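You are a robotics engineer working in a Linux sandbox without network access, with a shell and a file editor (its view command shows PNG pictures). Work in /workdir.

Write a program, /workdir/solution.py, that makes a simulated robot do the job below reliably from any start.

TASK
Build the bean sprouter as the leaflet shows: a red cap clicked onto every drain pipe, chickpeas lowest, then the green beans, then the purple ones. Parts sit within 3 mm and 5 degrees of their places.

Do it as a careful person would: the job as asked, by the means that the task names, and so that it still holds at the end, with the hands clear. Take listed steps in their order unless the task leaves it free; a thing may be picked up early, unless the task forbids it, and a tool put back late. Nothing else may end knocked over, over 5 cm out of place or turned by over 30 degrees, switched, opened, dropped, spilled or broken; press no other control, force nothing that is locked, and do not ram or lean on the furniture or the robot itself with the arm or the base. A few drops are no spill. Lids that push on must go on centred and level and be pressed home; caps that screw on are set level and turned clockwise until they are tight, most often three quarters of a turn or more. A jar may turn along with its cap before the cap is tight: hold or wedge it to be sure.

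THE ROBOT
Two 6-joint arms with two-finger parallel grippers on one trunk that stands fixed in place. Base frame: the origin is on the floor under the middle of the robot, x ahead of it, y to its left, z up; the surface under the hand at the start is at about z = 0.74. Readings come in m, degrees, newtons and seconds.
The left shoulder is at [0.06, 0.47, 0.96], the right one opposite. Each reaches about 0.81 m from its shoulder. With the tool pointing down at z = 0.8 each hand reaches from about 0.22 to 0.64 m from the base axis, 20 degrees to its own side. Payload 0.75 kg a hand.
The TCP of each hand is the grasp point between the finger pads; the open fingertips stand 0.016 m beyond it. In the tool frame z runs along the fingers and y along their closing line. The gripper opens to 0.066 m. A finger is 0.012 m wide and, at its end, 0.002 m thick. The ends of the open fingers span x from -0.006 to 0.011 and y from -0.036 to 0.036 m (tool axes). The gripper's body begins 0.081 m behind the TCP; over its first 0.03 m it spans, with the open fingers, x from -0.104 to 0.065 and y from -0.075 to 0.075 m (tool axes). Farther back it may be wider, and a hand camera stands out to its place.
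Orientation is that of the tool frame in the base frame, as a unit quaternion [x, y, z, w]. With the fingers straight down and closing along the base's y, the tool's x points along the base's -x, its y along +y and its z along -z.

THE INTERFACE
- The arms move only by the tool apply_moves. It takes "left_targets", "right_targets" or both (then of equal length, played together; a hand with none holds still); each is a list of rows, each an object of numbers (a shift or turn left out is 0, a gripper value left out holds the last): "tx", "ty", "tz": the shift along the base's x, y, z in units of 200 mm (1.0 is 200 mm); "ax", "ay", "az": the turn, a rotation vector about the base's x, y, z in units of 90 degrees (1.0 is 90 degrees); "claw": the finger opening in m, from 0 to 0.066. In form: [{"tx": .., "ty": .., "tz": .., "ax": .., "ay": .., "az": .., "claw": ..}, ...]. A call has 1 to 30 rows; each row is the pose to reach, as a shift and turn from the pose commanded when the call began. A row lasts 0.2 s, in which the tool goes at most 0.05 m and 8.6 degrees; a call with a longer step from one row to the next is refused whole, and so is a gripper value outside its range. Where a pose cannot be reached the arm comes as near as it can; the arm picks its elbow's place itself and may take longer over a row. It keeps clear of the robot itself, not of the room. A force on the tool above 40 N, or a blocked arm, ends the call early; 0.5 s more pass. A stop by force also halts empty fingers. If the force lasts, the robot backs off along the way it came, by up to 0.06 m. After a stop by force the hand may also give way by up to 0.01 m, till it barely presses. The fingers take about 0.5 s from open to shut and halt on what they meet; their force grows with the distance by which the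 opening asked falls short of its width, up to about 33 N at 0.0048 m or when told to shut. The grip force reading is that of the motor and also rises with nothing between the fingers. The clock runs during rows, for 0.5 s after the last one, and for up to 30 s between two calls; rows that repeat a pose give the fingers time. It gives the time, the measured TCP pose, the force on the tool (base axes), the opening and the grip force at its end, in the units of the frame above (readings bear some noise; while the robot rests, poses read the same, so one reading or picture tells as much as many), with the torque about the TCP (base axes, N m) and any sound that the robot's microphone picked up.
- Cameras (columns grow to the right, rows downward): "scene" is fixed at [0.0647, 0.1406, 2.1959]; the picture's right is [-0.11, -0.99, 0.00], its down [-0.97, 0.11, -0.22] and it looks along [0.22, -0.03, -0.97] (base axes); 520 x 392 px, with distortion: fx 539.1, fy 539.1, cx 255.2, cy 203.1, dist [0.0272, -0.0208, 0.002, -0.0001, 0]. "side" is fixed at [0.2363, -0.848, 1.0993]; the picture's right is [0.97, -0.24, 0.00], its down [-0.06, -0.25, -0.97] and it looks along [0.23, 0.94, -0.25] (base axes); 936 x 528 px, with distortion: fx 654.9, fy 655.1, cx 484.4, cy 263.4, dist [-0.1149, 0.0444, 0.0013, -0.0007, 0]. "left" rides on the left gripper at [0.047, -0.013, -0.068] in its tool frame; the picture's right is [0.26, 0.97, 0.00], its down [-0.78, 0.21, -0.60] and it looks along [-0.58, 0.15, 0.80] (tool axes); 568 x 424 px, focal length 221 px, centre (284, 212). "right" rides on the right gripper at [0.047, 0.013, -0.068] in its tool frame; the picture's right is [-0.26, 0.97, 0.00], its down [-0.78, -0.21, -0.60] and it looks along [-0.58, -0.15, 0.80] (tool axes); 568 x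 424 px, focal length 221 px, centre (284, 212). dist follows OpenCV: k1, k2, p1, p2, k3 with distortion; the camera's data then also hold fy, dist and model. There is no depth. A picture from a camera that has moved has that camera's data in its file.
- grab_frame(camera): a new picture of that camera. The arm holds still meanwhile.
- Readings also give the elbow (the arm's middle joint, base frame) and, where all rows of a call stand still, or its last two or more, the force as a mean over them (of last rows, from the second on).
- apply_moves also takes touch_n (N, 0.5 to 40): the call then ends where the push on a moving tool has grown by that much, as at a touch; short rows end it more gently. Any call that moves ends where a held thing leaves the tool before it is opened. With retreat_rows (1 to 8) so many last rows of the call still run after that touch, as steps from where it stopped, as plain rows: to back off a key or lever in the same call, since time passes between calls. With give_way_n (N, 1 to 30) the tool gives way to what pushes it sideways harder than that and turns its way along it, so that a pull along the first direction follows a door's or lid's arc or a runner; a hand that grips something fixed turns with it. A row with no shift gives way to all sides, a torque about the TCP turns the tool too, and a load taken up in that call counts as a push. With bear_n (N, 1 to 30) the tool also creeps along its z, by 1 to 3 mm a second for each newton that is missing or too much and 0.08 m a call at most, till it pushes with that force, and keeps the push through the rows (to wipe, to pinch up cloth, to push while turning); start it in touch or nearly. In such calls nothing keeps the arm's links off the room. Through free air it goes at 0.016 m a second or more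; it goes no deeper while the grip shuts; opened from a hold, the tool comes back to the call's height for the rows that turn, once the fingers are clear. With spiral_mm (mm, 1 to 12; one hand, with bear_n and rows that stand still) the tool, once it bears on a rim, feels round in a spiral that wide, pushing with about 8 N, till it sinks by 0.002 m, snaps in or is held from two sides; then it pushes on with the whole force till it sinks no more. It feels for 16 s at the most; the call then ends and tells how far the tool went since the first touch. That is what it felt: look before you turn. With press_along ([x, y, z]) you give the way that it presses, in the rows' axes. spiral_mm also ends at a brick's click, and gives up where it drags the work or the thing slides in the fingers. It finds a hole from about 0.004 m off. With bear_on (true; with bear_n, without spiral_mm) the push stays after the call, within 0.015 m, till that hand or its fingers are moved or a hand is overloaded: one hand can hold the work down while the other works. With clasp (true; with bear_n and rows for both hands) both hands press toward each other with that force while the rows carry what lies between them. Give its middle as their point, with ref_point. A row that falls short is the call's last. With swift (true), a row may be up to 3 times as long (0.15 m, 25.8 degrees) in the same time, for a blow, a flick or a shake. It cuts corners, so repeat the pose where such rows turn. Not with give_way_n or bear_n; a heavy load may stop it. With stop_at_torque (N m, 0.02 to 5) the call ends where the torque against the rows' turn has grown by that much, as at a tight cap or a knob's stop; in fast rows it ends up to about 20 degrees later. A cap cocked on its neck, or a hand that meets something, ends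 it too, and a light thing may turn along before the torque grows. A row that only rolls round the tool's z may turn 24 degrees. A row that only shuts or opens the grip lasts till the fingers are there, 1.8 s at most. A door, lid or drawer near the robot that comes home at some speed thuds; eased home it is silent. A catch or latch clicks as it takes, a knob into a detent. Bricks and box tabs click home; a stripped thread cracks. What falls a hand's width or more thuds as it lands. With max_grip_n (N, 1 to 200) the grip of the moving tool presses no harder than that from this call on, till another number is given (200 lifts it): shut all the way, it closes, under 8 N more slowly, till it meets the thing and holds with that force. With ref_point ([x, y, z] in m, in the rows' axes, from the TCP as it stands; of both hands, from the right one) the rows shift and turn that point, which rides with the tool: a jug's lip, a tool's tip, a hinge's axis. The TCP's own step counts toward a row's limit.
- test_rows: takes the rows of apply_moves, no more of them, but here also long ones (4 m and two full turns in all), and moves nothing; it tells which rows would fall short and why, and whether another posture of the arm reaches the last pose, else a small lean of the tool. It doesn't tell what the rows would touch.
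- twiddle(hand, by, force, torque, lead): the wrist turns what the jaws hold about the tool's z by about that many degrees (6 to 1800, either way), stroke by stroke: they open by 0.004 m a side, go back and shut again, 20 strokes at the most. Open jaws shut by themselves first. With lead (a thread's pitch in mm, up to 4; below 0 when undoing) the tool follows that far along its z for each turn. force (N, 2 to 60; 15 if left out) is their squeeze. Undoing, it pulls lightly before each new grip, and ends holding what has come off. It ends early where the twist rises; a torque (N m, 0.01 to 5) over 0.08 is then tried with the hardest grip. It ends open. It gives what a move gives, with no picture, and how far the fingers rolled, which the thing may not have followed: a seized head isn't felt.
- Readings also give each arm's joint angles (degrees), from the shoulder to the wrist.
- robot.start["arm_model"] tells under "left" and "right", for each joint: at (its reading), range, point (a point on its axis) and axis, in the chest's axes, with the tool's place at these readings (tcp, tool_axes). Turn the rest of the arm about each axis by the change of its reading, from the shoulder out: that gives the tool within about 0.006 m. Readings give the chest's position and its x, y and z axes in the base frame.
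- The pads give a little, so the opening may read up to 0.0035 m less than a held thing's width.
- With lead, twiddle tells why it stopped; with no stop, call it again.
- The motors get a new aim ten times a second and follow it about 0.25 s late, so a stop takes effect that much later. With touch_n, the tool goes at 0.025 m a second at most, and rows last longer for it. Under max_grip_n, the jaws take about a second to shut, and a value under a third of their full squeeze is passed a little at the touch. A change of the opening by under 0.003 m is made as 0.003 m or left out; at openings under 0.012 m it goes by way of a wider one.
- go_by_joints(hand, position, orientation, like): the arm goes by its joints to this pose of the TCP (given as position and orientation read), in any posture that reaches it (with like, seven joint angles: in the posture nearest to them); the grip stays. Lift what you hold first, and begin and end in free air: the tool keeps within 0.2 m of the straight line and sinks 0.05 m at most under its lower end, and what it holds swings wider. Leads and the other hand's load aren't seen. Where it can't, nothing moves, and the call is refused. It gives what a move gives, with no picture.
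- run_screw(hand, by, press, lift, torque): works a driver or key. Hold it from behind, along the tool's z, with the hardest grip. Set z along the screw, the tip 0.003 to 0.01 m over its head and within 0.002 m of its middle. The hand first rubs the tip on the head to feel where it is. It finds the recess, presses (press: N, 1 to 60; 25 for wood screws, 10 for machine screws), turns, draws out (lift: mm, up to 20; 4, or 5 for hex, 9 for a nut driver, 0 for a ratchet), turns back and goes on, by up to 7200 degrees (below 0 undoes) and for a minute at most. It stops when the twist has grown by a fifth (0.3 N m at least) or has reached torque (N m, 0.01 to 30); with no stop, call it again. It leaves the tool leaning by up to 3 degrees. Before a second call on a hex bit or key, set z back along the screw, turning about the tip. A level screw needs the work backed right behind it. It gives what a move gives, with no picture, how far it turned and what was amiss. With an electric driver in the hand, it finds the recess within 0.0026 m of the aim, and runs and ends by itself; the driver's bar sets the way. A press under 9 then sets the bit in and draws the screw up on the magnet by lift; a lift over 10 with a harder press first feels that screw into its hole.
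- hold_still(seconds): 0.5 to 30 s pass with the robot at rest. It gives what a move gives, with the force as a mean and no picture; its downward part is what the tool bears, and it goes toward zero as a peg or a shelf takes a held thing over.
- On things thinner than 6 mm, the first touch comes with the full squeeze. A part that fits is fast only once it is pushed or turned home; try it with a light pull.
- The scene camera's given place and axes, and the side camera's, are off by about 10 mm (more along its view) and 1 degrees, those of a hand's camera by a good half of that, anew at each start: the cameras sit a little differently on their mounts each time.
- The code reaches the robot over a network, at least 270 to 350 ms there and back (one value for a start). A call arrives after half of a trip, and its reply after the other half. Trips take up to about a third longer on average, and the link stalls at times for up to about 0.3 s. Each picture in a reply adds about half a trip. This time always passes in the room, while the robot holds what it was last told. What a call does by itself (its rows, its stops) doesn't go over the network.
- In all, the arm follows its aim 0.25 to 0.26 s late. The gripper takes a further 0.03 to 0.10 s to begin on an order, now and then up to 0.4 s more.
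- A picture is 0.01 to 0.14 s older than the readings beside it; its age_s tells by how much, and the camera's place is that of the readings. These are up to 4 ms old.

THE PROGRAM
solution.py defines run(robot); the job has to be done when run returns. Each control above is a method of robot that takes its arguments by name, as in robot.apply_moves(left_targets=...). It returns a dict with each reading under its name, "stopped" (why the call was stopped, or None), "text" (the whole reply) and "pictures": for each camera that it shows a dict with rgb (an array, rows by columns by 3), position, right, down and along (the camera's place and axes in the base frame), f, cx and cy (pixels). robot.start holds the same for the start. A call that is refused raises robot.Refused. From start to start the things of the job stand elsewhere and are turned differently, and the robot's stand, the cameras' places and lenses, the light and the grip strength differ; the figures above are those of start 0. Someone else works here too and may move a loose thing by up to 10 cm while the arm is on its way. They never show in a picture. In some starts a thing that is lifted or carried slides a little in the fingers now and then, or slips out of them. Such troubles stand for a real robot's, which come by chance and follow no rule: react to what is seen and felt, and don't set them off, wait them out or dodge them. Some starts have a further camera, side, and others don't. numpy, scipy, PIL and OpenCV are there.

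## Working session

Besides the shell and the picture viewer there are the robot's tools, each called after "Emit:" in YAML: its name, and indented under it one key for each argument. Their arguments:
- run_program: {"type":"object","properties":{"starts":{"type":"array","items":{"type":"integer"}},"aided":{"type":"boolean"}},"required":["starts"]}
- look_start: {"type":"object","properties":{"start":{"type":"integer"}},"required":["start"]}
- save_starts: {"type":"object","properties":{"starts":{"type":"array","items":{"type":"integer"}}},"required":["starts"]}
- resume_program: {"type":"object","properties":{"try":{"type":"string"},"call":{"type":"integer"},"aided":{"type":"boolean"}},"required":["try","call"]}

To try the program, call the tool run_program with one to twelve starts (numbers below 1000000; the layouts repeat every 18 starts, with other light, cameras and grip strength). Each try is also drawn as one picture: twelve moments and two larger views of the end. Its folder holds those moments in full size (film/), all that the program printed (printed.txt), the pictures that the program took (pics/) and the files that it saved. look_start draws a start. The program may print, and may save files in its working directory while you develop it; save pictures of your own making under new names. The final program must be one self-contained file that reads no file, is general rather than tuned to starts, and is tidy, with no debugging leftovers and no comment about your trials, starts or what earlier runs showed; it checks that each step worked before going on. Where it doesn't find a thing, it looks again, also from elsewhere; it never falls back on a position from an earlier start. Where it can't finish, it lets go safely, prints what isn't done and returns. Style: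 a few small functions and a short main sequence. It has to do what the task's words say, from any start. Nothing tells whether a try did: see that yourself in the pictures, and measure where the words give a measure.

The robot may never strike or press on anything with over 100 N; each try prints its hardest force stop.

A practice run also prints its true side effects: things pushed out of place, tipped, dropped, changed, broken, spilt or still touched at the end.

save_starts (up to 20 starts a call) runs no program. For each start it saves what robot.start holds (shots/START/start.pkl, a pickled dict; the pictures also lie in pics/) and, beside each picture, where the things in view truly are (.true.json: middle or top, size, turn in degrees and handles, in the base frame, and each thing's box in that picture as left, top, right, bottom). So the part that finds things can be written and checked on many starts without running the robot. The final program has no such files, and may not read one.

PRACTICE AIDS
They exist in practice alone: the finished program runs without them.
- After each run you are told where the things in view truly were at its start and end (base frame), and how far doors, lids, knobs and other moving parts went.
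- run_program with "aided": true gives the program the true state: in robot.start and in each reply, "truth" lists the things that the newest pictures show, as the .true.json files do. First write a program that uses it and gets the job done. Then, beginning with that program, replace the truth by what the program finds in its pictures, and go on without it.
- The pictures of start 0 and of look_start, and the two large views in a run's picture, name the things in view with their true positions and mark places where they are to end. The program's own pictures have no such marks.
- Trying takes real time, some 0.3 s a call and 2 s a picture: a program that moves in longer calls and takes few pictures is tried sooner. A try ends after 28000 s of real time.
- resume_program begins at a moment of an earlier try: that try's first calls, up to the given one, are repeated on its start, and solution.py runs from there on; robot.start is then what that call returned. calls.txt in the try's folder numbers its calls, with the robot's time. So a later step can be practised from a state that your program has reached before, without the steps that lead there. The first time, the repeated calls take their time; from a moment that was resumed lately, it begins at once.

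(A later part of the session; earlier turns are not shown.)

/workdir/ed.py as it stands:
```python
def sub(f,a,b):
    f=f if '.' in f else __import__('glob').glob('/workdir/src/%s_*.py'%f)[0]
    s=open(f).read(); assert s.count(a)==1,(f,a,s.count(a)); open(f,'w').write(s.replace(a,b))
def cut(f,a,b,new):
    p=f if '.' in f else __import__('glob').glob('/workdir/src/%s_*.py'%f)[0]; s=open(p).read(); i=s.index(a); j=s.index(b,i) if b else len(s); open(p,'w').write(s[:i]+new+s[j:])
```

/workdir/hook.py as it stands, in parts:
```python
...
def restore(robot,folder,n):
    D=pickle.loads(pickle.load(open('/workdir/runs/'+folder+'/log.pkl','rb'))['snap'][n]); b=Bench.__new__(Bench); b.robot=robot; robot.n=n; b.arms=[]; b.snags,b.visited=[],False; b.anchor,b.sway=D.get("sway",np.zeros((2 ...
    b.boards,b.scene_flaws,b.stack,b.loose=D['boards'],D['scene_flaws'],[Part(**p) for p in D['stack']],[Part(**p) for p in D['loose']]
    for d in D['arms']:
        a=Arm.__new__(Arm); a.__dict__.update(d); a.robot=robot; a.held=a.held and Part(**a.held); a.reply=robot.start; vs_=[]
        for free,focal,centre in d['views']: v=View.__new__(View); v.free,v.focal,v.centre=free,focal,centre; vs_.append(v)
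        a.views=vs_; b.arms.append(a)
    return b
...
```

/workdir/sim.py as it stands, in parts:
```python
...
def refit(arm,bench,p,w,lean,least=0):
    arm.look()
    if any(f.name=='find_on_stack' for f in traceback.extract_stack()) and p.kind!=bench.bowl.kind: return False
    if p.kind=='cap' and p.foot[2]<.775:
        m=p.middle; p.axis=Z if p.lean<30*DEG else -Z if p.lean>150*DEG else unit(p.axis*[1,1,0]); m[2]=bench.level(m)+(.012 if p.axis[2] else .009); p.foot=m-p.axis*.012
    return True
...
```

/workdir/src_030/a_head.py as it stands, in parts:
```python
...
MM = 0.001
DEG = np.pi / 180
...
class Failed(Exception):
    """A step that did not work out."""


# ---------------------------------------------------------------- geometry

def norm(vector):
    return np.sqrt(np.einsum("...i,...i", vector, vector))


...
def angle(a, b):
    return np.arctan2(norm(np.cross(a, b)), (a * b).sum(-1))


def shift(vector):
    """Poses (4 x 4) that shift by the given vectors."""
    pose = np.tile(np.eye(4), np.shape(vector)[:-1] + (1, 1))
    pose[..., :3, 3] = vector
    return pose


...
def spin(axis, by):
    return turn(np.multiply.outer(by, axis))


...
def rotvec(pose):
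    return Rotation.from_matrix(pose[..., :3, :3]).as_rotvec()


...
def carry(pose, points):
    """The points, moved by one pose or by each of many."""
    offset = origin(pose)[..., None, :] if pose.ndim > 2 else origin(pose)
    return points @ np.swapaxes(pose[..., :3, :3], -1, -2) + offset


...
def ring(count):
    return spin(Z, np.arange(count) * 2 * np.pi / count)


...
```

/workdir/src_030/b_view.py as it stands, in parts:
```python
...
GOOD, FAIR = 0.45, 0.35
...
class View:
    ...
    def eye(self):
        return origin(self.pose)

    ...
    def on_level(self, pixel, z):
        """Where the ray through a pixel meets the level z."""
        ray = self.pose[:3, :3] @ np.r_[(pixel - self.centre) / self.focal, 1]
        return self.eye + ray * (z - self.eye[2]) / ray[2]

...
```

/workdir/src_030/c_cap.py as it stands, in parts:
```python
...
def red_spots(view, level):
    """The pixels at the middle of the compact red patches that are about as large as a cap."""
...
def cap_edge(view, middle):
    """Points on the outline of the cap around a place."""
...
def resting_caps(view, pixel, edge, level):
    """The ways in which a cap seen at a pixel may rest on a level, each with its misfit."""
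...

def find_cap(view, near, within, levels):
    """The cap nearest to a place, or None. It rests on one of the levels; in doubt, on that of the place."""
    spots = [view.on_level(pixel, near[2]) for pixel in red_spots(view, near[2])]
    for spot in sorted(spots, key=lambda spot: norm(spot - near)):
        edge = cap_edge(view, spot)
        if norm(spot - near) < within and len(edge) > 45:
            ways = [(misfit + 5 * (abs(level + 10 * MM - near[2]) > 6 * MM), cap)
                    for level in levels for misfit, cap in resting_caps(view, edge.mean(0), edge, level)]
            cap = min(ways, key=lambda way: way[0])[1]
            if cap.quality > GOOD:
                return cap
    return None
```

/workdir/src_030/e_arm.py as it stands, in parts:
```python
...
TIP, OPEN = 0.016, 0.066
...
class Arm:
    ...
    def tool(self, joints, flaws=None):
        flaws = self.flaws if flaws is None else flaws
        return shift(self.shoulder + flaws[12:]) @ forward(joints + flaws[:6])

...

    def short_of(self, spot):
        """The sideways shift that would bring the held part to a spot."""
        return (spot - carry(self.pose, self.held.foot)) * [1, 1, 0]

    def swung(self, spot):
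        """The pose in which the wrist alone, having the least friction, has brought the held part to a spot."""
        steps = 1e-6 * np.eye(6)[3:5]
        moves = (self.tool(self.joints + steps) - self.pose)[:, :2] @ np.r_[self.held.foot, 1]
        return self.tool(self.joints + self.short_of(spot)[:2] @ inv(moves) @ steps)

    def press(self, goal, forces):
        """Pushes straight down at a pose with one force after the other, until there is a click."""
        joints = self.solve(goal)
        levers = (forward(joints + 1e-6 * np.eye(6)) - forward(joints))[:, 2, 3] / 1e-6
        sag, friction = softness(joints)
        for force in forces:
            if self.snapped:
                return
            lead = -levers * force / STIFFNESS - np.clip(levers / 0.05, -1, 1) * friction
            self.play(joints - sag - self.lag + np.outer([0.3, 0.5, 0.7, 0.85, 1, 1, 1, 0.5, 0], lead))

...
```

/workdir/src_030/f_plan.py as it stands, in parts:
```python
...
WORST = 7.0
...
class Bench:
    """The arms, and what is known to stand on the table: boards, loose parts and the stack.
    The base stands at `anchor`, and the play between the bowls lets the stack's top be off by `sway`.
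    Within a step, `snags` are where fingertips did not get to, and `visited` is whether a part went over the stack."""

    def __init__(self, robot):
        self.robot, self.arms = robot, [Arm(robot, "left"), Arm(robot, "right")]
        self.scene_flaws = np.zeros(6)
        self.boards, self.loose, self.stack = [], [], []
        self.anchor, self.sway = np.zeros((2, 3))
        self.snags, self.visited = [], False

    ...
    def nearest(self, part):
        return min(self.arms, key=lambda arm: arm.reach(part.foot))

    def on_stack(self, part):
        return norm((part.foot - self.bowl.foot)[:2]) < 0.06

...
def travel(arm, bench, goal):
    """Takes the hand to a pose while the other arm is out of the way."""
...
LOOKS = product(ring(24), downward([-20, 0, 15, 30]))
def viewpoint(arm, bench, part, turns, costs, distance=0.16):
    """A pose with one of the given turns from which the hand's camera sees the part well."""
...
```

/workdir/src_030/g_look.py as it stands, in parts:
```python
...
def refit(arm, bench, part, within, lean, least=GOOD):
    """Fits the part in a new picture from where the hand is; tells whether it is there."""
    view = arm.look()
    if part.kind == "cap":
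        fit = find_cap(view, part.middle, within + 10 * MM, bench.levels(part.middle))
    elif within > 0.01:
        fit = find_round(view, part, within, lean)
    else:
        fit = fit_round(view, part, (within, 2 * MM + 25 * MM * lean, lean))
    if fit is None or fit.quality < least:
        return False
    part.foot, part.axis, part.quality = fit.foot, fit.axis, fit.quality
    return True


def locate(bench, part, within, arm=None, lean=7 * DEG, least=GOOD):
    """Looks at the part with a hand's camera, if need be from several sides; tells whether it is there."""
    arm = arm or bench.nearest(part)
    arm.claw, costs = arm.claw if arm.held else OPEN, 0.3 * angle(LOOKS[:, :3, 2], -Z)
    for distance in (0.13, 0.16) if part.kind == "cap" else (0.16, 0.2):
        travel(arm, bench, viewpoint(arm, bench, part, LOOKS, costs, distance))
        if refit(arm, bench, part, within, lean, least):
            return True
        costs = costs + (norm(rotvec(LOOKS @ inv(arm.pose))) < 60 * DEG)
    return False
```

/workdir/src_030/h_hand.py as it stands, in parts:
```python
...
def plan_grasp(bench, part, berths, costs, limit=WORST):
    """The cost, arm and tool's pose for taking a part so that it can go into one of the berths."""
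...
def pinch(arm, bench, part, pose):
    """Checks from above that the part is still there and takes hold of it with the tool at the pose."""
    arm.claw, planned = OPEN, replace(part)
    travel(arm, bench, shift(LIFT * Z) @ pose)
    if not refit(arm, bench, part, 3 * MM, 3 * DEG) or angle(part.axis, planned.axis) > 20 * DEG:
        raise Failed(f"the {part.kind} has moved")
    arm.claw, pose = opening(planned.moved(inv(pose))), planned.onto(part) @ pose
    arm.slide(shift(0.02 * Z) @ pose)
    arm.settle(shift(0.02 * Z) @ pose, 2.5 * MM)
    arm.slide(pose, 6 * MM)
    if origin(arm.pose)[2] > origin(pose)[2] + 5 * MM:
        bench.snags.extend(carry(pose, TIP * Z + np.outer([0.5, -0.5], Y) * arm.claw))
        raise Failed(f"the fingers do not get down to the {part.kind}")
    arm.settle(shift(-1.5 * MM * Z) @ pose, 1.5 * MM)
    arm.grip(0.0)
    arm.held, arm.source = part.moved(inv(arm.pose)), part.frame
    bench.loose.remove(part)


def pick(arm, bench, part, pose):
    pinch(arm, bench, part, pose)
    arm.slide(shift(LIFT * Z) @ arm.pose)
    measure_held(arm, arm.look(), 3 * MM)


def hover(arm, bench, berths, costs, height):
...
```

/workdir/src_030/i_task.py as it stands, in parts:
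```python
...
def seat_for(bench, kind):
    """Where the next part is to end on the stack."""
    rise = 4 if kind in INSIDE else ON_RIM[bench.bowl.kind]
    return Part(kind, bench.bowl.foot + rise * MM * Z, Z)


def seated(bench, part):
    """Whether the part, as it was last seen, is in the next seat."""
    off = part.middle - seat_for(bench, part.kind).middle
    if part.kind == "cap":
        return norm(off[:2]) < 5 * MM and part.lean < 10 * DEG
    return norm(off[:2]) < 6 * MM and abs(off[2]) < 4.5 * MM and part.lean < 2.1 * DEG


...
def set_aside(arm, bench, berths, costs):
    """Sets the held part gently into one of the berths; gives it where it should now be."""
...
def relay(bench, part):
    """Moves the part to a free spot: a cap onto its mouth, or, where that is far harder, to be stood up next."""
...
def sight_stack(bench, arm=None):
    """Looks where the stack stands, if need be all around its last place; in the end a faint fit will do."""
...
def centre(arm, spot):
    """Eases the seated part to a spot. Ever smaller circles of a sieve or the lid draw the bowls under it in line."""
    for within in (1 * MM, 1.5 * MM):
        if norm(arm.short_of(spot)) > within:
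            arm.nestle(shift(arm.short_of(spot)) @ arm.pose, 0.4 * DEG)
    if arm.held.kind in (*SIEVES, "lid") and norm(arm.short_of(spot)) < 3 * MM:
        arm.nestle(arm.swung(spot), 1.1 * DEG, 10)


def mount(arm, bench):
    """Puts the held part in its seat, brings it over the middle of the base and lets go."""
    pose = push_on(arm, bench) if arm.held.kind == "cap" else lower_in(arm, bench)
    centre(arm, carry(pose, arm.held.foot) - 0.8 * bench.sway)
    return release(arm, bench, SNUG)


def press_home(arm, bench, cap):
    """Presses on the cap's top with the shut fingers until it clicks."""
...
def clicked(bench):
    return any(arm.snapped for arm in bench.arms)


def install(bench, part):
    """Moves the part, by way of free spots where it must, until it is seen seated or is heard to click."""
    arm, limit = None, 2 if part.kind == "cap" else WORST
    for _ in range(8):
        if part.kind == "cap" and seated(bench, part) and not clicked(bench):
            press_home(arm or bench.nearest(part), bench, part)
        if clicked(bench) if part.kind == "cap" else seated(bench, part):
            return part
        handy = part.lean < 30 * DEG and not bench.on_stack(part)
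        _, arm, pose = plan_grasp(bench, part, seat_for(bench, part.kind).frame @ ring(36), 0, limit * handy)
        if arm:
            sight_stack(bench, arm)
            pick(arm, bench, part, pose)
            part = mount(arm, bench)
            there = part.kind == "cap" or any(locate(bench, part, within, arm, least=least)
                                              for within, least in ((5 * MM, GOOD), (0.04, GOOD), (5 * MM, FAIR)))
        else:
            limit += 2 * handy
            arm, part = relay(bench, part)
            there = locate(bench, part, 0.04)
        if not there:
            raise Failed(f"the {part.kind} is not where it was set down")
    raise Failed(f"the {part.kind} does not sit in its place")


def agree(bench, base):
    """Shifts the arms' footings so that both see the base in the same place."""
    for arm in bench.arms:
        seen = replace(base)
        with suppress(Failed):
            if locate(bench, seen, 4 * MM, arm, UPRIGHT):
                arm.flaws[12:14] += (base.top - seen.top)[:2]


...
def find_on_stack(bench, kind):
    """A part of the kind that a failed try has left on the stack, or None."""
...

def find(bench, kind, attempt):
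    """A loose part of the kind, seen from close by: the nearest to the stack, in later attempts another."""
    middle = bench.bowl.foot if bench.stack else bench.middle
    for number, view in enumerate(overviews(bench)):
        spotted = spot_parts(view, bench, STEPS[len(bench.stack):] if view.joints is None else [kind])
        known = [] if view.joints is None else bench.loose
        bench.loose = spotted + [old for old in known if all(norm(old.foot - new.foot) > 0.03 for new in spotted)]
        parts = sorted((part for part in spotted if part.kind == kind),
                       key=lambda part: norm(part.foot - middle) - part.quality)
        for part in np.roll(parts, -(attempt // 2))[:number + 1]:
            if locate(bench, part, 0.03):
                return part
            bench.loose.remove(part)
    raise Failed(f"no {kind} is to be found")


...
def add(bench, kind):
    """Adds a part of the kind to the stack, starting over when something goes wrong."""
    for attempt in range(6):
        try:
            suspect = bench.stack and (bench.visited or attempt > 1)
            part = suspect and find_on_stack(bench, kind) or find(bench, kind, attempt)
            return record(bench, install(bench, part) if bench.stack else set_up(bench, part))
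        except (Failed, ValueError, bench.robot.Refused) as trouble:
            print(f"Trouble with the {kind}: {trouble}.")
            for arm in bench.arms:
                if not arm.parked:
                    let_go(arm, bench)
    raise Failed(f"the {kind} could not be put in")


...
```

```bash
cd /workdir; cat > e4.py <<'E'
from ed import *
cut('e','    def short_of(self, spot):','    def press(self','''    def short_of(self, spot):
        """The shift that would bring the held part to a spot without lifting it."""
        return np.minimum(spot - carry(self.pose, self.held.foot), [np.inf, np.inf, 0])

    def swung(self, spot):
        """The pose in which the held part is at a spot, moved sideways by the wrist, which has the least friction."""
        steps, way = 1e-6 * np.eye(6)[3:5], self.short_of(spot)
        moves = (self.tool(self.joints + steps) - self.pose)[:, :2] @ np.r_[self.held.foot, 1]
        return shift(way * Z) @ self.tool(self.joints + way[:2] @ inv(moves) @ steps)

''')
sub('i','''        if norm(arm.short_of(spot)) > within:
''','''        if norm(arm.short_of(spot) * [1, 1, 0.3]) > within:
''')
sub('i','''"lid") and norm(arm.short_of(spot)) < 3 * MM:''','''"lid") and norm(arm.short_of(spot)[:2]) < 3 * MM:''')
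sub('i','''carry(pose, arm.held.foot) - 0.8 * bench.sway)''','''carry(pose, arm.held.foot) - 0.8 * bench.sway + 1 * MM * Z)''')
# cap ends
sub('a','''    """A step that did not work out."""
''','''    """A step that did not work out."""


class Turned(Failed):
    """A second look shows a part to lie another way round, so that the grasp has to be planned anew."""
''')
sub('h','''    if not refit(arm, bench, part, 3 * MM, 3 * DEG) or angle(part.axis, planned.axis) > 20 * DEG:
        raise Failed(f"the {part.kind} has moved")
''','''    if not refit(arm, bench, part, 3 * MM, 3 * DEG):
        raise Failed(f"the {part.kind} has moved")
    if angle(part.axis, planned.axis) > 20 * DEG:
        raise Turned(f"the {part.kind} has turned")
''')
cut('c','def find_cap(',None,'''def find_cap(view, guess, within, levels):
    """The cap nearest to a guess, or None. It rests on one of the levels.
    In doubt, it is on the guess's level and has not swapped its ends."""
    near = guess.middle
    spots = [view.on_level(pixel, near[2]) for pixel in red_spots(view, near[2])]
    for spot in sorted(spots, key=lambda spot: norm(spot - near)):
        edge = cap_edge(view, spot)
        if norm(spot - near) < within and len(edge) > 45:
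            ways = [(misfit + 5 * (abs(level + 10 * MM - near[2]) > 6 * MM) + 3 * (cap.axis @ guess.axis < -0.7), cap)
                    for level in levels for misfit, cap in resting_caps(view, edge.mean(0), edge, level)]
            cap = min(ways, key=lambda way: way[0])[1]
            if cap.quality > GOOD:
                return cap
    return None
''')
sub('g','find_cap(view, part.middle, within','find_cap(view, part, within')
cut('g','def locate(',None,'''def locate(bench, part, within, arm=None, lean=7 * DEG, least=GOOD):
    """Looks at the part with a hand's camera, if need be from several sides; tells whether it is there.
    Each new attempt at a step begins from another side."""
    arm, side = arm or bench.nearest(part), spin(Z, 2.4 * bench.attempt)[:3, 0]
    arm.claw = arm.claw if arm.held else OPEN
    costs = 0.3 * (angle(LOOKS[:, :3, 2], -Z) + (bench.attempt > 0) * angle(LOOKS[:, :3, 0], side))
    for distance in (0.13, 0.16) if part.kind == "cap" else (0.16, 0.2):
        travel(arm, bench, viewpoint(arm, bench, part, LOOKS, costs, distance))
        if refit(arm, bench, part, within, lean, least):
            return True
        costs = costs + (norm(rotvec(LOOKS @ inv(arm.pose))) < 60 * DEG)
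    return False
''')
sub('f','''    Within a step, `snags` are where fingertips did not get to, and `visited` is whether a part went over the stack."""''','''    Within a step, `attempt` counts the fresh starts, `snags` are where fingertips did not get to,
    and `visited` is whether a part went over the stack."""''')
sub('f','self.snags, self.visited = [], False','self.attempt, self.snags, self.visited = 0, [], False')
sub('i','def find(bench, kind, attempt):','def find(bench, kind):')
sub('i','np.roll(parts, -(attempt // 2))','np.roll(parts, -(bench.attempt // 2))')
sub('i','''    for attempt in range(6):
        try:
            suspect = bench.stack and (bench.visited or attempt > 1)
            part = suspect and find_on_stack(bench, kind) or find(bench, kind, attempt)''','''    for bench.attempt in range(6):
        try:
            suspect = bench.stack and (bench.visited or bench.attempt > 1)
            part = suspect and find_on_stack(bench, kind) or find(bench, kind)''')
cut('i','def install(','def agree(','''def put_in(arm, bench, part, pose):
    """Takes the part with the tool at the pose and mounts it; gives it as it then stands."""
    sight_stack(bench, arm)
    pick(arm, bench, part, pose)
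    part = mount(arm, bench)
    looks = (5 * MM, GOOD), (0.04, GOOD), (5 * MM, FAIR)
    if part.kind == "cap" or any(locate(bench, part, within, arm, least=least) for within, least in looks):
        return part
    raise Failed(f"the {part.kind} is not on the stack")


def install(bench, part):
    """Moves the part, by way of free spots where it must, until it is seen seated or is heard to click."""
    arm, limit = None, 2 if part.kind == "cap" else WORST
    for _ in range(8):
        if part.kind == "cap" and seated(bench, part) and not clicked(bench):
            press_home(arm or bench.nearest(part), bench, part)
        if clicked(bench) if part.kind == "cap" else seated(bench, part):
            return part
        handy = part.lean < 30 * DEG and not bench.on_stack(part)
        _, arm, pose = plan_grasp(bench, part, seat_for(bench, part.kind).frame @ ring(36), 0, limit * handy)
        with suppress(Turned):
            if arm:
                part = put_in(arm, bench, part, pose)
            else:
                arm, part = relay(bench, part)
                limit += 2 * handy
    raise Failed(f"the {part.kind} does not sit in its place")


''')
sub('i','''    pick(arm, bench, part, pose)
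    return arm, set_aside(arm, bench, berths, costs)
''','''    pick(arm, bench, part, pose)
    part = set_aside(arm, bench, berths, costs)
    if not locate(bench, part, 0.04):
        raise Failed(f"the {part.kind} is not where it was set down")
    return arm, part
''')
sub('hook.py','b.snags,b.visited=[],False;','b.attempt,b.snags,b.visited=0,[],False;')
E
python3 e4.py && python3 build.py hook.py && awk 'length>120' src/*.py; export OMP_NUM_THREADS=1 OPENBLAS_NUM_THREADS=1; python3 sim.py 3; cat dev.py | head -40
```

```text
1727 lines
3 site [370. 110.] calls 412 time 1132 cpu 25 tie:l0/0.3 cap:r28/1.6 cap:NoneNone/7.0 cap:l0/0.7 chi:r28/2.9 tie:l11/0.2 cap:l28/1.4 cap:NoneNone/7.0 cap:l0/0.5 gre:r28/2.0 tie:l0/0.3 cap:l20/4.2 cap:l10/0.4 cap:l28/1.4 cap:NoneNone/7.0 cap:l0/0.5 pur:l20/2.0 tan:l0/0.2 cap:NoneNone/7.0 cap:r0/0.3 cap:NoneNone/7.0 cap:l20/1.8 lid:r35/1.3
import glob,pickle,json,sys,time
for f in sorted(glob.glob('/workdir/src/*.py'))+['/workdir/hook.py']: exec(compile(open(f).read(),f,'exec'))
import builtins; print=builtins.print
from mont import mont
def load(d):
    D=pickle.load(open(d+'/log.pkl','rb'))
    files=sorted((f for f in glob.glob(d+'/pics/*.png') if not f.split('/')[-1].startswith('000_')),key=lambda f:int(f.split('/')[-1].split('_')[0]))[-len(D['log']):]
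    for e,f in zip(D['log'],files+[None]*999):
        if 'png' in e['pic']: e['pic']['rgb']=cv2.imdecode(e['pic'].pop('png'),1)
        e['dir']=d; e['file']=f
    return D
def eview(e):
    if 'rgb' not in e['pic']: e['pic']['rgb']=cv2.imread(e['file'])[:,:,::-1]
    return View(e['pic'],e['pose'] if 'pose' in e else camera_pose(e['pic']),e.get('joints'))
class Fake:
    def __init__(s,start): s.start=start
def draw(view,parts,scale=1,crop=None,points=None):
    im=cv2.resize(view.rgb[:,:,::-1].astype(np.uint8),None,fx=scale,fy=scale,interpolation=cv2.INTER_CUBIC)
    for p in parts:
        P=p.outline(40 if p.kind!='cap' else 16)[0]; uv=view.project(P); ok=~p.hides(P,view.eye) if p.kind!='cap' else np.ones(uv.shape[:2],bool)
        for u in uv[ok]: cv2.circle(im,tuple(np.clip((u+.5)*scale-.5,-99,9999).round().astype(int)),1,(255,0,255) if p.kind!='cap' else (0,255,0),-1)
    if points is not None:
        for u in view.project(points): cv2.circle(im,tuple(np.clip((u+.5)*scale-.5,-99,9999).round().astype(int)),1,(0,255,255),-1)
    if crop is not None: im=im[max(crop[1],0)*scale:crop[3]*scale,max(crop[0],0)*scale:crop[2]*scale]
    return im
```

```bash
cd /workdir; cp -r src src_031
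```

```text
(no output)
```

Emit:
run_program:
  starts: [131,133,140,141,142,143,144,145,146,147,148,149]
  aided: true

```text
start 131: the program ran to its end; ended at 1426 s after 541 calls; force stops 0; side effects: none; picture: runs/031_start131/film.png
truly, at the start (base frame, m): sprouter base middle [0.529, -0.141, 0.762], turned -90.0 degrees; sprouter tier middle [0.536, 0.249, 0.773], turned -107.0 degrees; chickpea sieve middle [0.523, -0.278, 0.766], turned -176.0 degrees; sprouter tier middle [0.54, 0.025, 0.774], turned -91.0 degrees; mung bean sieve middle [0.611, -0.471, 0.766], turned 114.0 degrees; sprouter tier middle [0.397, 0.171, 0.774], turned -91.0 degrees; adzuki bean sieve middle [0.412, -0.308, 0.766], turned -90.0 degrees; water tank middle [0.395, 0.027, 0.774], turned -91.0 degrees; sprouter lid middle [0.412, -0.452, 0.77], turned -90.0 degrees; siphon cap middle [0.391, 0.272, 0.749], turned 61.0 degrees; siphon cap middle [0.306, 0.257, 0.749], turned 74.0 degrees; siphon cap middle [0.547, -0.36, 0.761], turned -12.0 degrees; siphon cap middle [0.298, -0.354, 0.761], turned -177.0 degrees; dark bamboo board middle [0.457, -0.38, 0.75], turned -90.0 degrees; light bamboo board middle [0.441, 0.099, 0.75], turned -91.0 degrees; red lead middle [0.606, -0.66, 0.743]
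truly, at the end (base frame, m): sprouter base middle [0.324, -0.129, 0.762], turned -92.0 degrees; sprouter tier middle [0.324, -0.13, 0.877], turned 154.0 degrees; chickpea sieve middle [0.322, -0.13, 0.797], turned -143.0 degrees; sprouter tier middle [0.323, -0.13, 0.801], turned -94.0 degrees; mung bean sieve middle [0.323, -0.13, 0.835], turned 159.0 degrees; sprouter tier middle [0.323, -0.13, 0.839], turned -166.0 degrees; adzuki bean sieve middle [0.324, -0.13, 0.873], turned -67.0 degrees; water tank middle [0.324, -0.13, 0.915], turned -113.0 degrees; sprouter lid middle [0.324, -0.13, 0.949], turned -40.0 degrees; siphon cap middle [0.324, -0.13, 0.909], turned -5.0 degrees; siphon cap middle [0.324, -0.13, 0.871], turned 49.0 degrees; siphon cap middle [0.323, -0.13, 0.833], turned -39.0 degrees; siphon cap middle [0.323, -0.13, 0.795], turned -2.0 degrees
calls 541 pics 136 real 3243

start 133: the program ran to its end; ended at 1402 s after 513 calls; force stops 0; side effects: none; picture: runs/031_start133/film.png
truly, at the start (base frame, m): sprouter base middle [0.474, 0.069, 0.762], turned -98.0 degrees; sprouter tier middle [0.565, 0.474, 0.771], turned 5.0 degrees; chickpea sieve middle [0.541, -0.145, 0.766], turned -93.0 degrees; sprouter tier middle [0.557, 0.238, 0.774], turned -90.0 degrees; mung bean sieve middle [0.543, -0.256, 0.766], turned -90.0 degrees; sprouter tier middle [0.424, 0.472, 0.771], turned -8.0 degrees; adzuki bean sieve middle [0.369, -0.126, 0.766], turned -90.0 degrees; water tank middle [0.396, 0.215, 0.774], turned 89.0 degrees; sprouter lid middle [0.398, -0.256, 0.77], turned -90.0 degrees; siphon cap middle [0.382, 0.308, 0.761], turned 49.0 degrees; siphon cap middle [0.413, 0.354, 0.761], turned 85.0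 degrees; siphon cap middle [0.294, -0.22, 0.761], turned 98.0 degrees; siphon cap middle [0.299, -0.302, 0.761], turned -47.0 degrees; dark bamboo board middle [0.443, -0.184, 0.75], turned -90.0 degrees; light bamboo board middle [0.457, 0.31, 0.75], turned -90.0 degrees
truly, at the end (base frame, m): sprouter base middle [0.328, 0.039, 0.762], turned -100.0 degrees; sprouter tier middle [0.329, 0.038, 0.877], turned -62.0 degrees; chickpea sieve middle [0.329, 0.039, 0.797], turned -62.0 degrees; sprouter tier middle [0.329, 0.039, 0.801], turned -119.0 degrees; mung bean sieve middle [0.33, 0.039, 0.835], turned -44.0 degrees; sprouter tier middle [0.33, 0.039, 0.839], turned -32.0 degrees; adzuki bean sieve middle [0.329, 0.039, 0.873], turned -102.0 degrees; water tank middle [0.329, 0.039, 0.915], turned 82.0 degrees; sprouter lid middle [0.329, 0.039, 0.949], turned -132.0 degrees; siphon cap middle [0.33, 0.039, 0.833], turned 44.0 degrees; siphon cap middle [0.329, 0.038, 0.871], turned 176.0 degrees; siphon cap middle [0.329, 0.039, 0.795], turned -102.0 degrees; siphon cap middle [0.329, 0.039, 0.909], turned -140.0 degrees
calls 513 pics 131 real 3240

start 140: the program ran to its end; ended at 1550 s after 621 calls; force stops 0; side effects: sp cap2 on the floor; picture: runs/031_start140/film.png
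truly, at the start (base frame, m): sprouter base middle [0.536, -0.029, 0.762], turned 165.0 degrees; sprouter tier middle [0.557, 0.282, 0.774], turned -90.0 degrees; chickpea sieve middle [0.548, -0.205, 0.766], turned -88.0 degrees; sprouter tier middle [0.557, 0.138, 0.774], turned -90.0 degrees; mung bean sieve middle [0.587, -0.401, 0.766], turned 24.0 degrees; sprouter tier middle [0.412, 0.282, 0.774], turned -90.0 degrees; adzuki bean sieve middle [0.403, -0.211, 0.766], turned -88.0 degrees; water tank middle [0.412, 0.138, 0.774], turned -90.0 degrees; sprouter lid middle [0.408, -0.376, 0.77], turned -7.0 degrees; siphon cap middle [0.524, 0.374, 0.749], turned -87.0 degrees; siphon cap middle [0.311, 0.112, 0.761], turned 180.0 degrees; siphon cap middle [0.262, -0.351, 0.749], turned 179.0 degrees; siphon cap middle [0.267, -0.264, 0.752], turned 156.0 degrees; dark bamboo board middle [0.451, -0.281, 0.75], turned -88.0 degrees; light bamboo board middle [0.457, 0.21, 0.75], turned -90.0 degrees; sprouter leaflet middle [0.757, -0.012, 0.873], turned -95.0 degrees
truly, at the end (base frame, m): sprouter base middle [0.337, -0.017, 0.762], turned 156.0 degrees; sprouter tier middle [0.337, -0.014, 0.839], turned -96.0 degrees; chickpea sieve middle [0.337, -0.015, 0.797], turned -73.0 degrees; sprouter tier middle [0.337, -0.016, 0.801], turned -113.0 degrees; mung bean sieve middle [0.337, -0.014, 0.835], turned 71.0 degrees; sprouter tier middle [0.338, -0.014, 0.877], turned -65.0 degrees; adzuki bean sieve middle [0.339, -0.012, 0.873], turned -69.0 degrees; water tank middle [0.339, -0.014, 0.915], turned -66.0 degrees; sprouter lid middle [0.408, -0.376, 0.77], turned -7.0 degrees; siphon cap middle [0.338, -0.014, 0.871], turned -76.0 degrees;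 siphon cap middle [0.337, -0.016, 0.795], turned 128.0 degrees; siphon cap middle [0.096, -0.47, 0.009], turned -23.0 degrees; siphon cap middle [0.337, -0.014, 0.833], turned 152.0 degrees
Trouble with the cap: the fingers do not get down to the cap.
Trouble with the cap: no room to set the cap down.
Trouble with the cap: no cap is to be found.
Trouble with the cap: no cap is to be found.
Trouble with the cap: no cap is to be found.
Trouble with the cap: no cap is to be found.
Trouble with the cap: no cap is to be found.
Trouble with the cap: no cap is to be found.
Stopped, as the cap could not be put in. Not done: cap, lid.
calls 621 pics 179 real 3212

start 141: the program ran to its end; ended at 1296 s after 483 calls; force stops 0; side effects: none; picture: runs/031_start141/film.png
truly, at the start (base frame, m): sprouter base middle [0.559, 0.048, 0.762], turned 2.0 degrees; sprouter tier middle [0.594, 0.447, 0.774], turned 72.0 degrees; chickpea sieve middle [0.537, -0.108, 0.766], turned 94.0 degrees; sprouter tier middle [0.549, 0.236, 0.774], turned -86.0 degrees; mung bean sieve middle [0.557, -0.252, 0.766], turned -90.0 degrees; sprouter tier middle [0.395, 0.37, 0.774], turned -86.0 degrees; adzuki bean sieve middle [0.412, -0.108, 0.766], turned -90.0 degrees; water tank middle [0.404, 0.227, 0.774], turned -86.0 degrees; sprouter lid middle [0.412, -0.252, 0.77], turned -90.0 degrees; siphon cap middle [0.341, 0.467, 0.752], turned 94.0 degrees; siphon cap middle [0.282, 0.267, 0.761], turned 127.0 degrees; siphon cap middle [0.316, -0.121, 0.761], turned 77.0 degrees; siphon cap middle [0.439, -0.368, 0.749], turned -156.0 degrees; light bamboo board middle [0.445, 0.302, 0.75], turned -86.0 degrees; dark bamboo board middle [0.457, -0.18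, 0.75], turned -90.0 degrees
truly, at the end (base frame, m): sprouter base middle [0.324, 0.044, 0.762], turned -3.0 degrees; sprouter tier middle [0.323, 0.042, 0.877], turned 6.0 degrees; chickpea sieve middle [0.324, 0.043, 0.797], turned 99.0 degrees; sprouter tier middle [0.324, 0.043, 0.801], turned -114.0 degrees; mung bean sieve middle [0.324, 0.042, 0.835], turned -29.0 degrees; sprouter tier middle [0.324, 0.042, 0.839], turned -121.0 degrees; adzuki bean sieve middle [0.323, 0.043, 0.873], turned -68.0 degrees; water tank middle [0.324, 0.042, 0.915], turned -101.0 degrees; sprouter lid middle [0.324, 0.043, 0.949], turned -118.0 degrees; siphon cap middle [0.323, 0.042, 0.871], turned 21.0 degrees; siphon cap middle [0.324, 0.042, 0.833], turned 63.0 degrees; siphon cap middle [0.324, 0.043, 0.795], turned 30.0 degrees; siphon cap middle [0.324, 0.042, 0.909], turned 98.0 degrees
calls 483 pics 128 real 2991

start 142: the program ran to its end; ended at 1551 s after 586 calls; force stops 0; side effects: none; picture: runs/031_start142/film.png
truly, at the start (base frame, m): sprouter base middle [0.533, 0.066, 0.762], turned -90.0 degrees; sprouter tier middle [0.578, 0.467, 0.774], turned -146.0 degrees; chickpea sieve middle [0.519, -0.139, 0.766], turned 176.0 degrees; sprouter tier middle [0.554, 0.248, 0.774], turned -85.0 degrees; mung bean sieve middle [0.571, -0.287, 0.766], turned -155.0 degrees; sprouter tier middle [0.381, 0.432, 0.774], turned 171.0 degrees; adzuki bean sieve middle [0.395, -0.099, 0.766], turned -88.0 degrees; water tank middle [0.409, 0.235, 0.774], turned -85.0 degrees; sprouter lid middle [0.4, -0.243, 0.77], turned -88.0 degrees; siphon cap middle [0.285, 0.44, 0.761], turned 66.0 degrees; siphon cap middle [0.343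, 0.331, 0.761], turned 52.0 degrees; siphon cap middle [0.287, -0.127, 0.761], turned -2.0 degrees; siphon cap middle [0.287, -0.276, 0.761], turned -27.0 degrees; dark bamboo board middle [0.442, -0.17, 0.75], turned -88.0 degrees; light bamboo board middle [0.448, 0.311, 0.75], turned -85.0 degrees; sprouter leaflet middle [0.777, -0.05, 0.873], turned -87.0 degrees
truly, at the end (base frame, m): sprouter base middle [0.321, 0.057, 0.762], turned -94.0 degrees; sprouter tier middle [0.321, 0.057, 0.877], turned 152.0 degrees; chickpea sieve middle [0.322, 0.059, 0.797], turned -176.0 degrees; sprouter tier middle [0.322, 0.058, 0.801], turned -115.0 degrees; mung bean sieve middle [0.322, 0.058, 0.835], turned -130.0 degrees; sprouter tier middle [0.322, 0.057, 0.839], turned 159.0 degrees; adzuki bean sieve middle [0.321, 0.058, 0.873], turned -99.0 degrees; water tank middle [0.322, 0.057, 0.915], turned -101.0 degrees; sprouter lid middle [0.322, 0.057, 0.949], turned 26.0 degrees; siphon cap middle [0.322, 0.057, 0.909], turned 2.0 degrees; siphon cap middle [0.322, 0.057, 0.833], turned 40.0 degrees; siphon cap middle [0.322, 0.058, 0.795], turned 12.0 degrees; siphon cap middle [0.321, 0.057, 0.871], turned -156.0 degrees
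calls 586 pics 142 real 3699

start 143: the program ran to its end; ended at 1390 s after 559 calls; force stops 0; side effects: sp cap2 on the floor; picture: runs/031_start143/film.png
truly, at the start (base frame, m): sprouter base middle [0.506, 0.071, 0.762], turned -104.0 degrees; sprouter tier middle [0.619, 0.425, 0.774], turned 154.0 degrees; chickpea sieve middle [0.55, -0.095, 0.766], turned -82.0 degrees; sprouter tier middle [0.546, 0.254, 0.774], turned -95.0 degrees; mung bean sieve middle [0.548, -0.28, 0.766], turned -140.0 degrees; sprouter tier middle [0.442, 0.416, 0.774], turned 21.0 degrees; adzuki bean sieve middle [0.415, -0.112, 0.766], turned -92.0 degrees; water tank middle [0.401, 0.265, 0.774], turned -95.0 degrees; sprouter lid middle [0.411, -0.256, 0.77], turned -92.0 degrees; siphon cap middle [0.292, 0.331, 0.761], turned -35.0 degrees; siphon cap middle [0.293, 0.233, 0.761], turned 157.0 degrees; siphon cap middle [0.262, -0.061, 0.749], turned -116.0 degrees; siphon cap middle [0.311, -0.261, 0.764], turned -92.0 degrees; dark bamboo board middle [0.458, -0.185, 0.75], turned -92.0 degrees; light bamboo board middle [0.452, 0.334, 0.75], turned -95.0 degrees
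truly, at the end (base frame, m): sprouter base middle [0.331, 0.039, 0.762], turned -108.0 degrees; sprouter tier middle [0.33, 0.04, 0.877], turned 93.0 degrees; chickpea sieve middle [0.33, 0.039, 0.797], turned -60.0 degrees; sprouter tier middle [0.33, 0.039, 0.801], turned -128.0 degrees; mung bean sieve middle [0.33, 0.04, 0.835], turned -94.0 degrees; sprouter tier middle [0.33, 0.039, 0.839], turned 1.0 degrees; adzuki bean sieve middle [0.33, 0.04, 0.873], turned -62.0 degrees; water tank middle [0.331, 0.039, 0.915], turned -105.0 degrees; sprouter lid middle [0.411, -0.256, 0.77], turned -92.0 degrees; siphon cap middle [0.33, 0.039, 0.833], turned 4.0 degrees; siphon cap middle [0.33, 0.039, 0.795], turned 67.0 degrees; siphon cap middle [0.205, -0.298, 0.009], turned 150.0 degrees; siphon cap middle [0.33, 0.04, 0.871], turned 164.0 degrees
Trouble with the cap: no room to set the cap down.
Trouble with the cap: no cap is to be found.
Trouble with the cap: no cap is to be found.
Trouble with the cap: no cap is to be found.
Trouble with the cap: no cap is to be found.
Trouble with the cap: no cap is to be found.
Trouble with the cap: no cap is to be found.
Stopped, as the cap could not be put in. Not done: cap, lid.
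calls 559 pics 163 real 2716

start 144: the program ran to its end; ended at 1322 s after 496 calls; force stops 0; side effects: none; picture: runs/031_start144/film.png
truly, at the start (base frame, m): sprouter base middle [0.481, 0.063, 0.762], turned -106.0 degrees; sprouter tier middle [0.608, 0.437, 0.774], turned -146.0 degrees; chickpea sieve middle [0.557, -0.108, 0.766], turned -90.0 degrees; sprouter tier middle [0.543, 0.249, 0.774], turned -99.0 degrees; mung bean sieve middle [0.599, -0.272, 0.766], turned -13.0 degrees; sprouter tier middle [0.422, 0.414, 0.774], turned -99.0 degrees; adzuki bean sieve middle [0.412, -0.108, 0.766], turned -90.0 degrees; water tank middle [0.399, 0.272, 0.774], turned -99.0 degrees; sprouter lid middle [0.431, -0.287, 0.77], turned -4.0 degrees; siphon cap middle [0.311, 0.32, 0.761], turned -179.0 degrees; siphon cap middle [0.299, 0.262, 0.761], turned -117.0 degrees; siphon cap middle [0.337, -0.159, 0.761], turned -139.0 degrees; siphon cap middle [0.258, -0.159, 0.749], turned 179.0 degrees; dark bamboo board middle [0.457, -0.18, 0.75], turned -90.0 degrees; light bamboo board middle [0.455, 0.336, 0.75], turned -99.0 degrees
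truly, at the end (base frame, m): sprouter base middle [0.329, 0.041, 0.762], turned -110.0 degrees; sprouter tier middle [0.328, 0.038, 0.877], turned 146.0 degrees; chickpea sieve middle [0.328, 0.04, 0.797], turned -66.0 degrees; sprouter tier middle [0.328, 0.04, 0.801], turned -120.0 degrees; mung bean sieve middle [0.328, 0.04, 0.835], turned 23.0 degrees; sprouter tier middle [0.328, 0.039, 0.839], turned -117.0 degrees; adzuki bean sieve middle [0.328, 0.039, 0.873], turned -101.0 degrees; water tank middle [0.327, 0.038, 0.915], turned -105.0 degrees; sprouter lid middle [0.327, 0.039, 0.949], turned 94.0 degrees; siphon cap middle [0.327, 0.038, 0.909], turned -140.0 degrees; siphon cap middle [0.328, 0.039, 0.833], turned 15.0 degrees; siphon cap middle [0.328, 0.04, 0.795], turned -14.0 degrees; siphon cap middle [0.328, 0.038, 0.871], turned -6.0 degrees
calls 496 pics 128 real 3119

start 145: the program ran to its end; ended at 1461 s after 539 calls; force stops 0; side effects: none; picture: runs/031_start145/film.png
truly, at the start (base frame, m): sprouter base middle [0.511, 0.06, 0.762], turned -89.0 degrees; sprouter tier middle [0.567, 0.473, 0.771], turned -85.0 degrees; chickpea sieve middle [0.545, -0.103, 0.766], turned -89.0 degrees; sprouter tier middle [0.557, 0.238, 0.774], turned -90.0 degrees; mung bean sieve middle [0.56, -0.277, 0.766], turned -100.0 degrees; sprouter tier middle [0.412, 0.382, 0.774], turned -90.0 degrees; adzuki bean sieve middle [0.43, -0.073, 0.766], turned -81.0 degrees; water tank middle [0.409, 0.217, 0.774], turned -107.0 degrees; sprouter lid middle [0.41, -0.211, 0.77], turned -166.0 degrees; siphon cap middle [0.297, 0.374, 0.761], turned 6.0 degrees; siphon cap middle [0.293, 0.303, 0.761], turned 35.0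 degrees; siphon cap middle [0.283, -0.206, 0.761], turned -163.0 degrees; siphon cap middle [0.325, -0.352, 0.749], turned -140.0 degrees; dark bamboo board middle [0.446, -0.176, 0.75], turned -89.0 degrees; light bamboo board middle [0.457, 0.31, 0.75], turned -90.0 degrees; sprouter leaflet middle [0.763, -0.044, 0.873], turned -91.0 degrees
truly, at the end (base frame, m): sprouter base middle [0.33, 0.052, 0.762], turned -84.0 degrees; sprouter tier middle [0.33, 0.052, 0.877], turned -156.0 degrees; chickpea sieve middle [0.331, 0.053, 0.797], turned -62.0 degrees; sprouter tier middle [0.33, 0.053, 0.801], turned -115.0 degrees; mung bean sieve middle [0.329, 0.053, 0.835], turned -17.0 degrees; sprouter tier middle [0.33, 0.052, 0.839], turned -78.0 degrees; adzuki bean sieve middle [0.33, 0.052, 0.873], turned -77.0 degrees; water tank middle [0.33, 0.052, 0.915], turned -108.0 degrees; sprouter lid middle [0.33, 0.051, 0.949], turned 161.0 degrees; siphon cap middle [0.33, 0.052, 0.871], turned 56.0 degrees; siphon cap middle [0.33, 0.053, 0.795], turned 33.0 degrees; siphon cap middle [0.33, 0.052, 0.833], turned 61.0 degrees; siphon cap middle [0.33, 0.052, 0.909], turned 172.0 degrees
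calls 539 pics 133 real 3610

start 146: the program ran to its end; ended at 1490 s after 549 calls; force stops 0; side effects: none; picture: runs/031_start146/film.png
truly, at the start (base frame, m): sprouter base middle [0.55, 0.061, 0.762], turned 10.0 degrees; sprouter tier middle [0.601, 0.455, 0.773], turned 36.0 degrees; chickpea sieve middle [0.542, -0.11, 0.766], turned -86.0 degrees; sprouter tier middle [0.554, 0.232, 0.774], turned -92.0 degrees; mung bean sieve middle [0.582, -0.258, 0.766], turned 31.0 degrees; sprouter tier middle [0.367, 0.446, 0.774], turned -13.0 degrees; adzuki bean sieve middle [0.382, -0.097, 0.766], turned 15.0 degrees; water tank middle [0.409, 0.237, 0.774], turned -92.0 degrees; sprouter lid middle [0.406, -0.263, 0.77], turned -86.0 degrees; siphon cap middle [0.301, 0.249, 0.761], turned 39.0 degrees; siphon cap middle [0.31, 0.321, 0.761], turned 102.0 degrees; siphon cap middle [0.303, -0.224, 0.761], turned -180.0 degrees; siphon cap middle [0.264, -0.314, 0.749], turned -178.0 degrees; light bamboo board middle [0.456, 0.307, 0.75], turned -92.0 degrees; dark bamboo board middle [0.446, -0.188, 0.75], turned -86.0 degrees
truly, at the end (base frame, m): sprouter base middle [0.323, 0.028, 0.762], turned 7.0 degrees; sprouter tier middle [0.323, 0.027, 0.839], turned -30.0 degrees; chickpea sieve middle [0.323, 0.026, 0.797], turned -70.0 degrees; sprouter tier middle [0.323, 0.027, 0.801], turned -121.0 degrees; mung bean sieve middle [0.324, 0.028, 0.835], turned 63.0 degrees; sprouter tier middle [0.323, 0.027, 0.877], turned -22.0 degrees; adzuki bean sieve middle [0.324, 0.027, 0.873], turned 13.0 degrees; water tank middle [0.323, 0.027, 0.915], turned -117.0 degrees; sprouter lid middle [0.323, 0.027, 0.949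], turned -134.0 degrees; siphon cap middle [0.323, 0.027, 0.795], turned 50.0 degrees; siphon cap middle [0.323, 0.027, 0.871], turned -179.0 degrees; siphon cap middle [0.323, 0.027, 0.833], turned 47.0 degrees; siphon cap middle [0.323, 0.027, 0.909], turned -122.0 degrees
calls 549 pics 142 real 3381

start 147: the program ran to its end; ended at 1384 s after 510 calls; force stops 0; side effects: none; picture: runs/031_start147/film.png
truly, at the start (base frame, m): sprouter base middle [0.557, 0.115, 0.762], turned -90.0 degrees; sprouter tier middle [0.644, 0.475, 0.774], turned 3.0 degrees; chickpea sieve middle [0.574, -0.018, 0.766], turned 176.0 degrees; sprouter tier middle [0.599, 0.273, 0.774], turned -90.0 degrees; mung bean sieve middle [0.576, -0.178, 0.766], turned 74.0 degrees; sprouter tier middle [0.455, 0.506, 0.771], turned 5.0 degrees; adzuki bean sieve middle [0.451, -0.044, 0.766], turned -92.0 degrees; water tank middle [0.454, 0.272, 0.774], turned -90.0 degrees; sprouter lid middle [0.432, -0.231, 0.77], turned 9.0 degrees; siphon cap middle [0.491, 0.37, 0.761], turned 51.0 degrees; siphon cap middle [0.439, 0.384, 0.761], turned 11.0 degrees; siphon cap middle [0.336, -0.13, 0.761], turned 21.0 degrees; siphon cap middle [0.344, -0.192, 0.764], turned -92.0 degrees; light bamboo board middle [0.498, 0.344, 0.75], turned -90.0 degrees; dark bamboo board middle [0.493, -0.118, 0.75], turned -92.0 degrees
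truly, at the end (base frame, m): sprouter base middle [0.377, 0.111, 0.762], turned -93.0 degrees; sprouter tier middle [0.377, 0.112, 0.877], turned -39.0 degrees; chickpea sieve middle [0.376, 0.11, 0.797], turned -168.0 degrees; sprouter tier middle [0.376, 0.11, 0.801], turned -113.0 degrees; mung bean sieve middle [0.376, 0.11, 0.835], turned 95.0 degrees; sprouter tier middle [0.376, 0.111, 0.839], turned -81.0 degrees; adzuki bean sieve middle [0.376, 0.112, 0.873], turned -112.0 degrees; water tank middle [0.377, 0.113, 0.915], turned -103.0 degrees; sprouter lid middle [0.377, 0.113, 0.949], turned -32.0 degrees; siphon cap middle [0.377, 0.112, 0.871], turned 37.0 degrees; siphon cap middle [0.376, 0.111, 0.833], turned 88.0 degrees; siphon cap middle [0.376, 0.11, 0.795], turned -76.0 degrees; siphon cap middle [0.377, 0.113, 0.909], turned -104.0 degrees
calls 510 pics 128 real 3218

start 148: the program ran to its end; ended at 1441 s after 532 calls; force stops 0; side effects: none; picture: runs/031_start148/film.png
truly, at the start (base frame, m): sprouter base middle [0.571, 0.056, 0.762], turned -172.0 degrees; sprouter tier middle [0.589, 0.477, 0.77], turned 139.0 degrees; chickpea sieve middle [0.551, -0.127, 0.766], turned 18.0 degrees; sprouter tier middle [0.557, 0.238, 0.774], turned -90.0 degrees; mung bean sieve middle [0.586, -0.276, 0.766], turned -64.0 degrees; sprouter tier middle [0.412, 0.382, 0.774], turned -90.0 degrees; adzuki bean sieve middle [0.395, -0.081, 0.766], turned -163.0 degrees; water tank middle [0.401, 0.252, 0.774], turned 88.0 degrees; sprouter lid middle [0.412, -0.252, 0.77], turned -90.0 degrees; siphon cap middle [0.543, 0.366, 0.761], turned -12.0 degrees; siphon cap middle [0.31, 0.309, 0.761], turned 28.0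 degrees; siphon cap middle [0.332, -0.336, 0.749], turned -6.0 degrees; siphon cap middle [0.476, -0.34, 0.749], turned -105.0 degrees; dark bamboo board middle [0.457, -0.18, 0.75], turned -90.0 degrees; light bamboo board middle [0.457, 0.31, 0.75], turned -90.0 degrees; sprouter leaflet middle [0.784, 0.107, 0.873], turned -82.0 degrees
truly, at the end (base frame, m): sprouter base middle [0.335, 0.038, 0.762], turned -172.0 degrees; sprouter tier middle [0.335, 0.037, 0.877], turned 70.0 degrees; chickpea sieve middle [0.336, 0.039, 0.797], turned 63.0 degrees; sprouter tier middle [0.336, 0.039, 0.801], turned -120.0 degrees; mung bean sieve middle [0.335, 0.039, 0.835], turned -40.0 degrees; sprouter tier middle [0.334, 0.038, 0.839], turned -102.0 degrees; adzuki bean sieve middle [0.335, 0.038, 0.873], turned 165.0 degrees; water tank middle [0.334, 0.039, 0.915], turned 69.0 degrees; sprouter lid middle [0.336, 0.039, 0.949], turned -3.0 degrees; siphon cap middle [0.335, 0.037, 0.871], turned -14.0 degrees; siphon cap middle [0.336, 0.039, 0.795], turned 79.0 degrees; siphon cap middle [0.334, 0.038, 0.833], turned 8.0 degrees; siphon cap middle [0.334, 0.039, 0.909], turned 44.0 degrees
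calls 532 pics 136 real 3283

start 149: the program ran to its end; ended at 1610 s after 611 calls; force stops 0; side effects: none; picture: runs/031_start149/film.png
truly, at the start (base frame, m): sprouter base middle [0.529, -0.141, 0.762], turned -90.0 degrees; sprouter tier middle [0.536, 0.249, 0.773], turned -107.0 degrees; chickpea sieve middle [0.523, -0.278, 0.766], turned -176.0 degrees; sprouter tier middle [0.54, 0.025, 0.774], turned -91.0 degrees; mung bean sieve middle [0.611, -0.471, 0.766], turned 114.0 degrees; sprouter tier middle [0.397, 0.171, 0.774], turned -91.0 degrees; adzuki bean sieve middle [0.412, -0.308, 0.766], turned -90.0 degrees; water tank middle [0.395, 0.027, 0.774], turned -91.0 degrees; sprouter lid middle [0.412, -0.452, 0.77], turned -90.0 degrees; siphon cap middle [0.391, 0.272, 0.749], turned 61.0 degrees; siphon cap middle [0.306, 0.257, 0.749], turned 74.0 degrees; siphon cap middle [0.547, -0.36, 0.761], turned -12.0 degrees; siphon cap middle [0.298, -0.354, 0.761], turned -177.0 degrees; dark bamboo board middle [0.457, -0.38, 0.75], turned -90.0 degrees; light bamboo board middle [0.441, 0.099, 0.75], turned -91.0 degrees; red lead middle [0.606, -0.66, 0.743]
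truly, at the end (base frame, m): sprouter base middle [0.326, -0.124, 0.762], turned -98.0 degrees; sprouter tier middle [0.327, -0.123, 0.839], turned 137.0 degrees; chickpea sieve middle [0.326, -0.124, 0.797], turned -150.0 degrees; sprouter tier middle [0.326, -0.123, 0.801], turned -125.0 degrees; mung bean sieve middle [0.326, -0.124, 0.835], turned 154.0 degrees; sprouter tier middle [0.327, -0.124, 0.877], turned -177.0 degrees; adzuki bean sieve middle [0.327, -0.123, 0.873], turned -72.0 degrees; water tank middle [0.327, -0.124, 0.915], turned -113.0 degrees; sprouter lid middle [0.327, -0.124, 0.949], turned -40.0 degrees; siphon cap middle [0.327, -0.124, 0.909], turned 0.0 degrees; siphon cap middle [0.327, -0.124, 0.871], turned -19.0 degrees; siphon cap middle [0.327, -0.123, 0.833], turned -30.0 degrees; siphon cap middle [0.326, -0.123, 0.795], turned 157.0 degrees
Trouble with the tier: the tier is not in the hand.
Trouble with the cap: no room to set the cap down.
Trouble with the lid: the right arm was stopped: stopped in row 9 (right hand): the held thing left the tool; the commanded pose is now the measured one.
Trouble with the lid: the right arm was stopped: stopped in row 5 (right hand): the held thing left the tool; the commanded pose is now the measured one.
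calls 611 pics 161 real 3429
```

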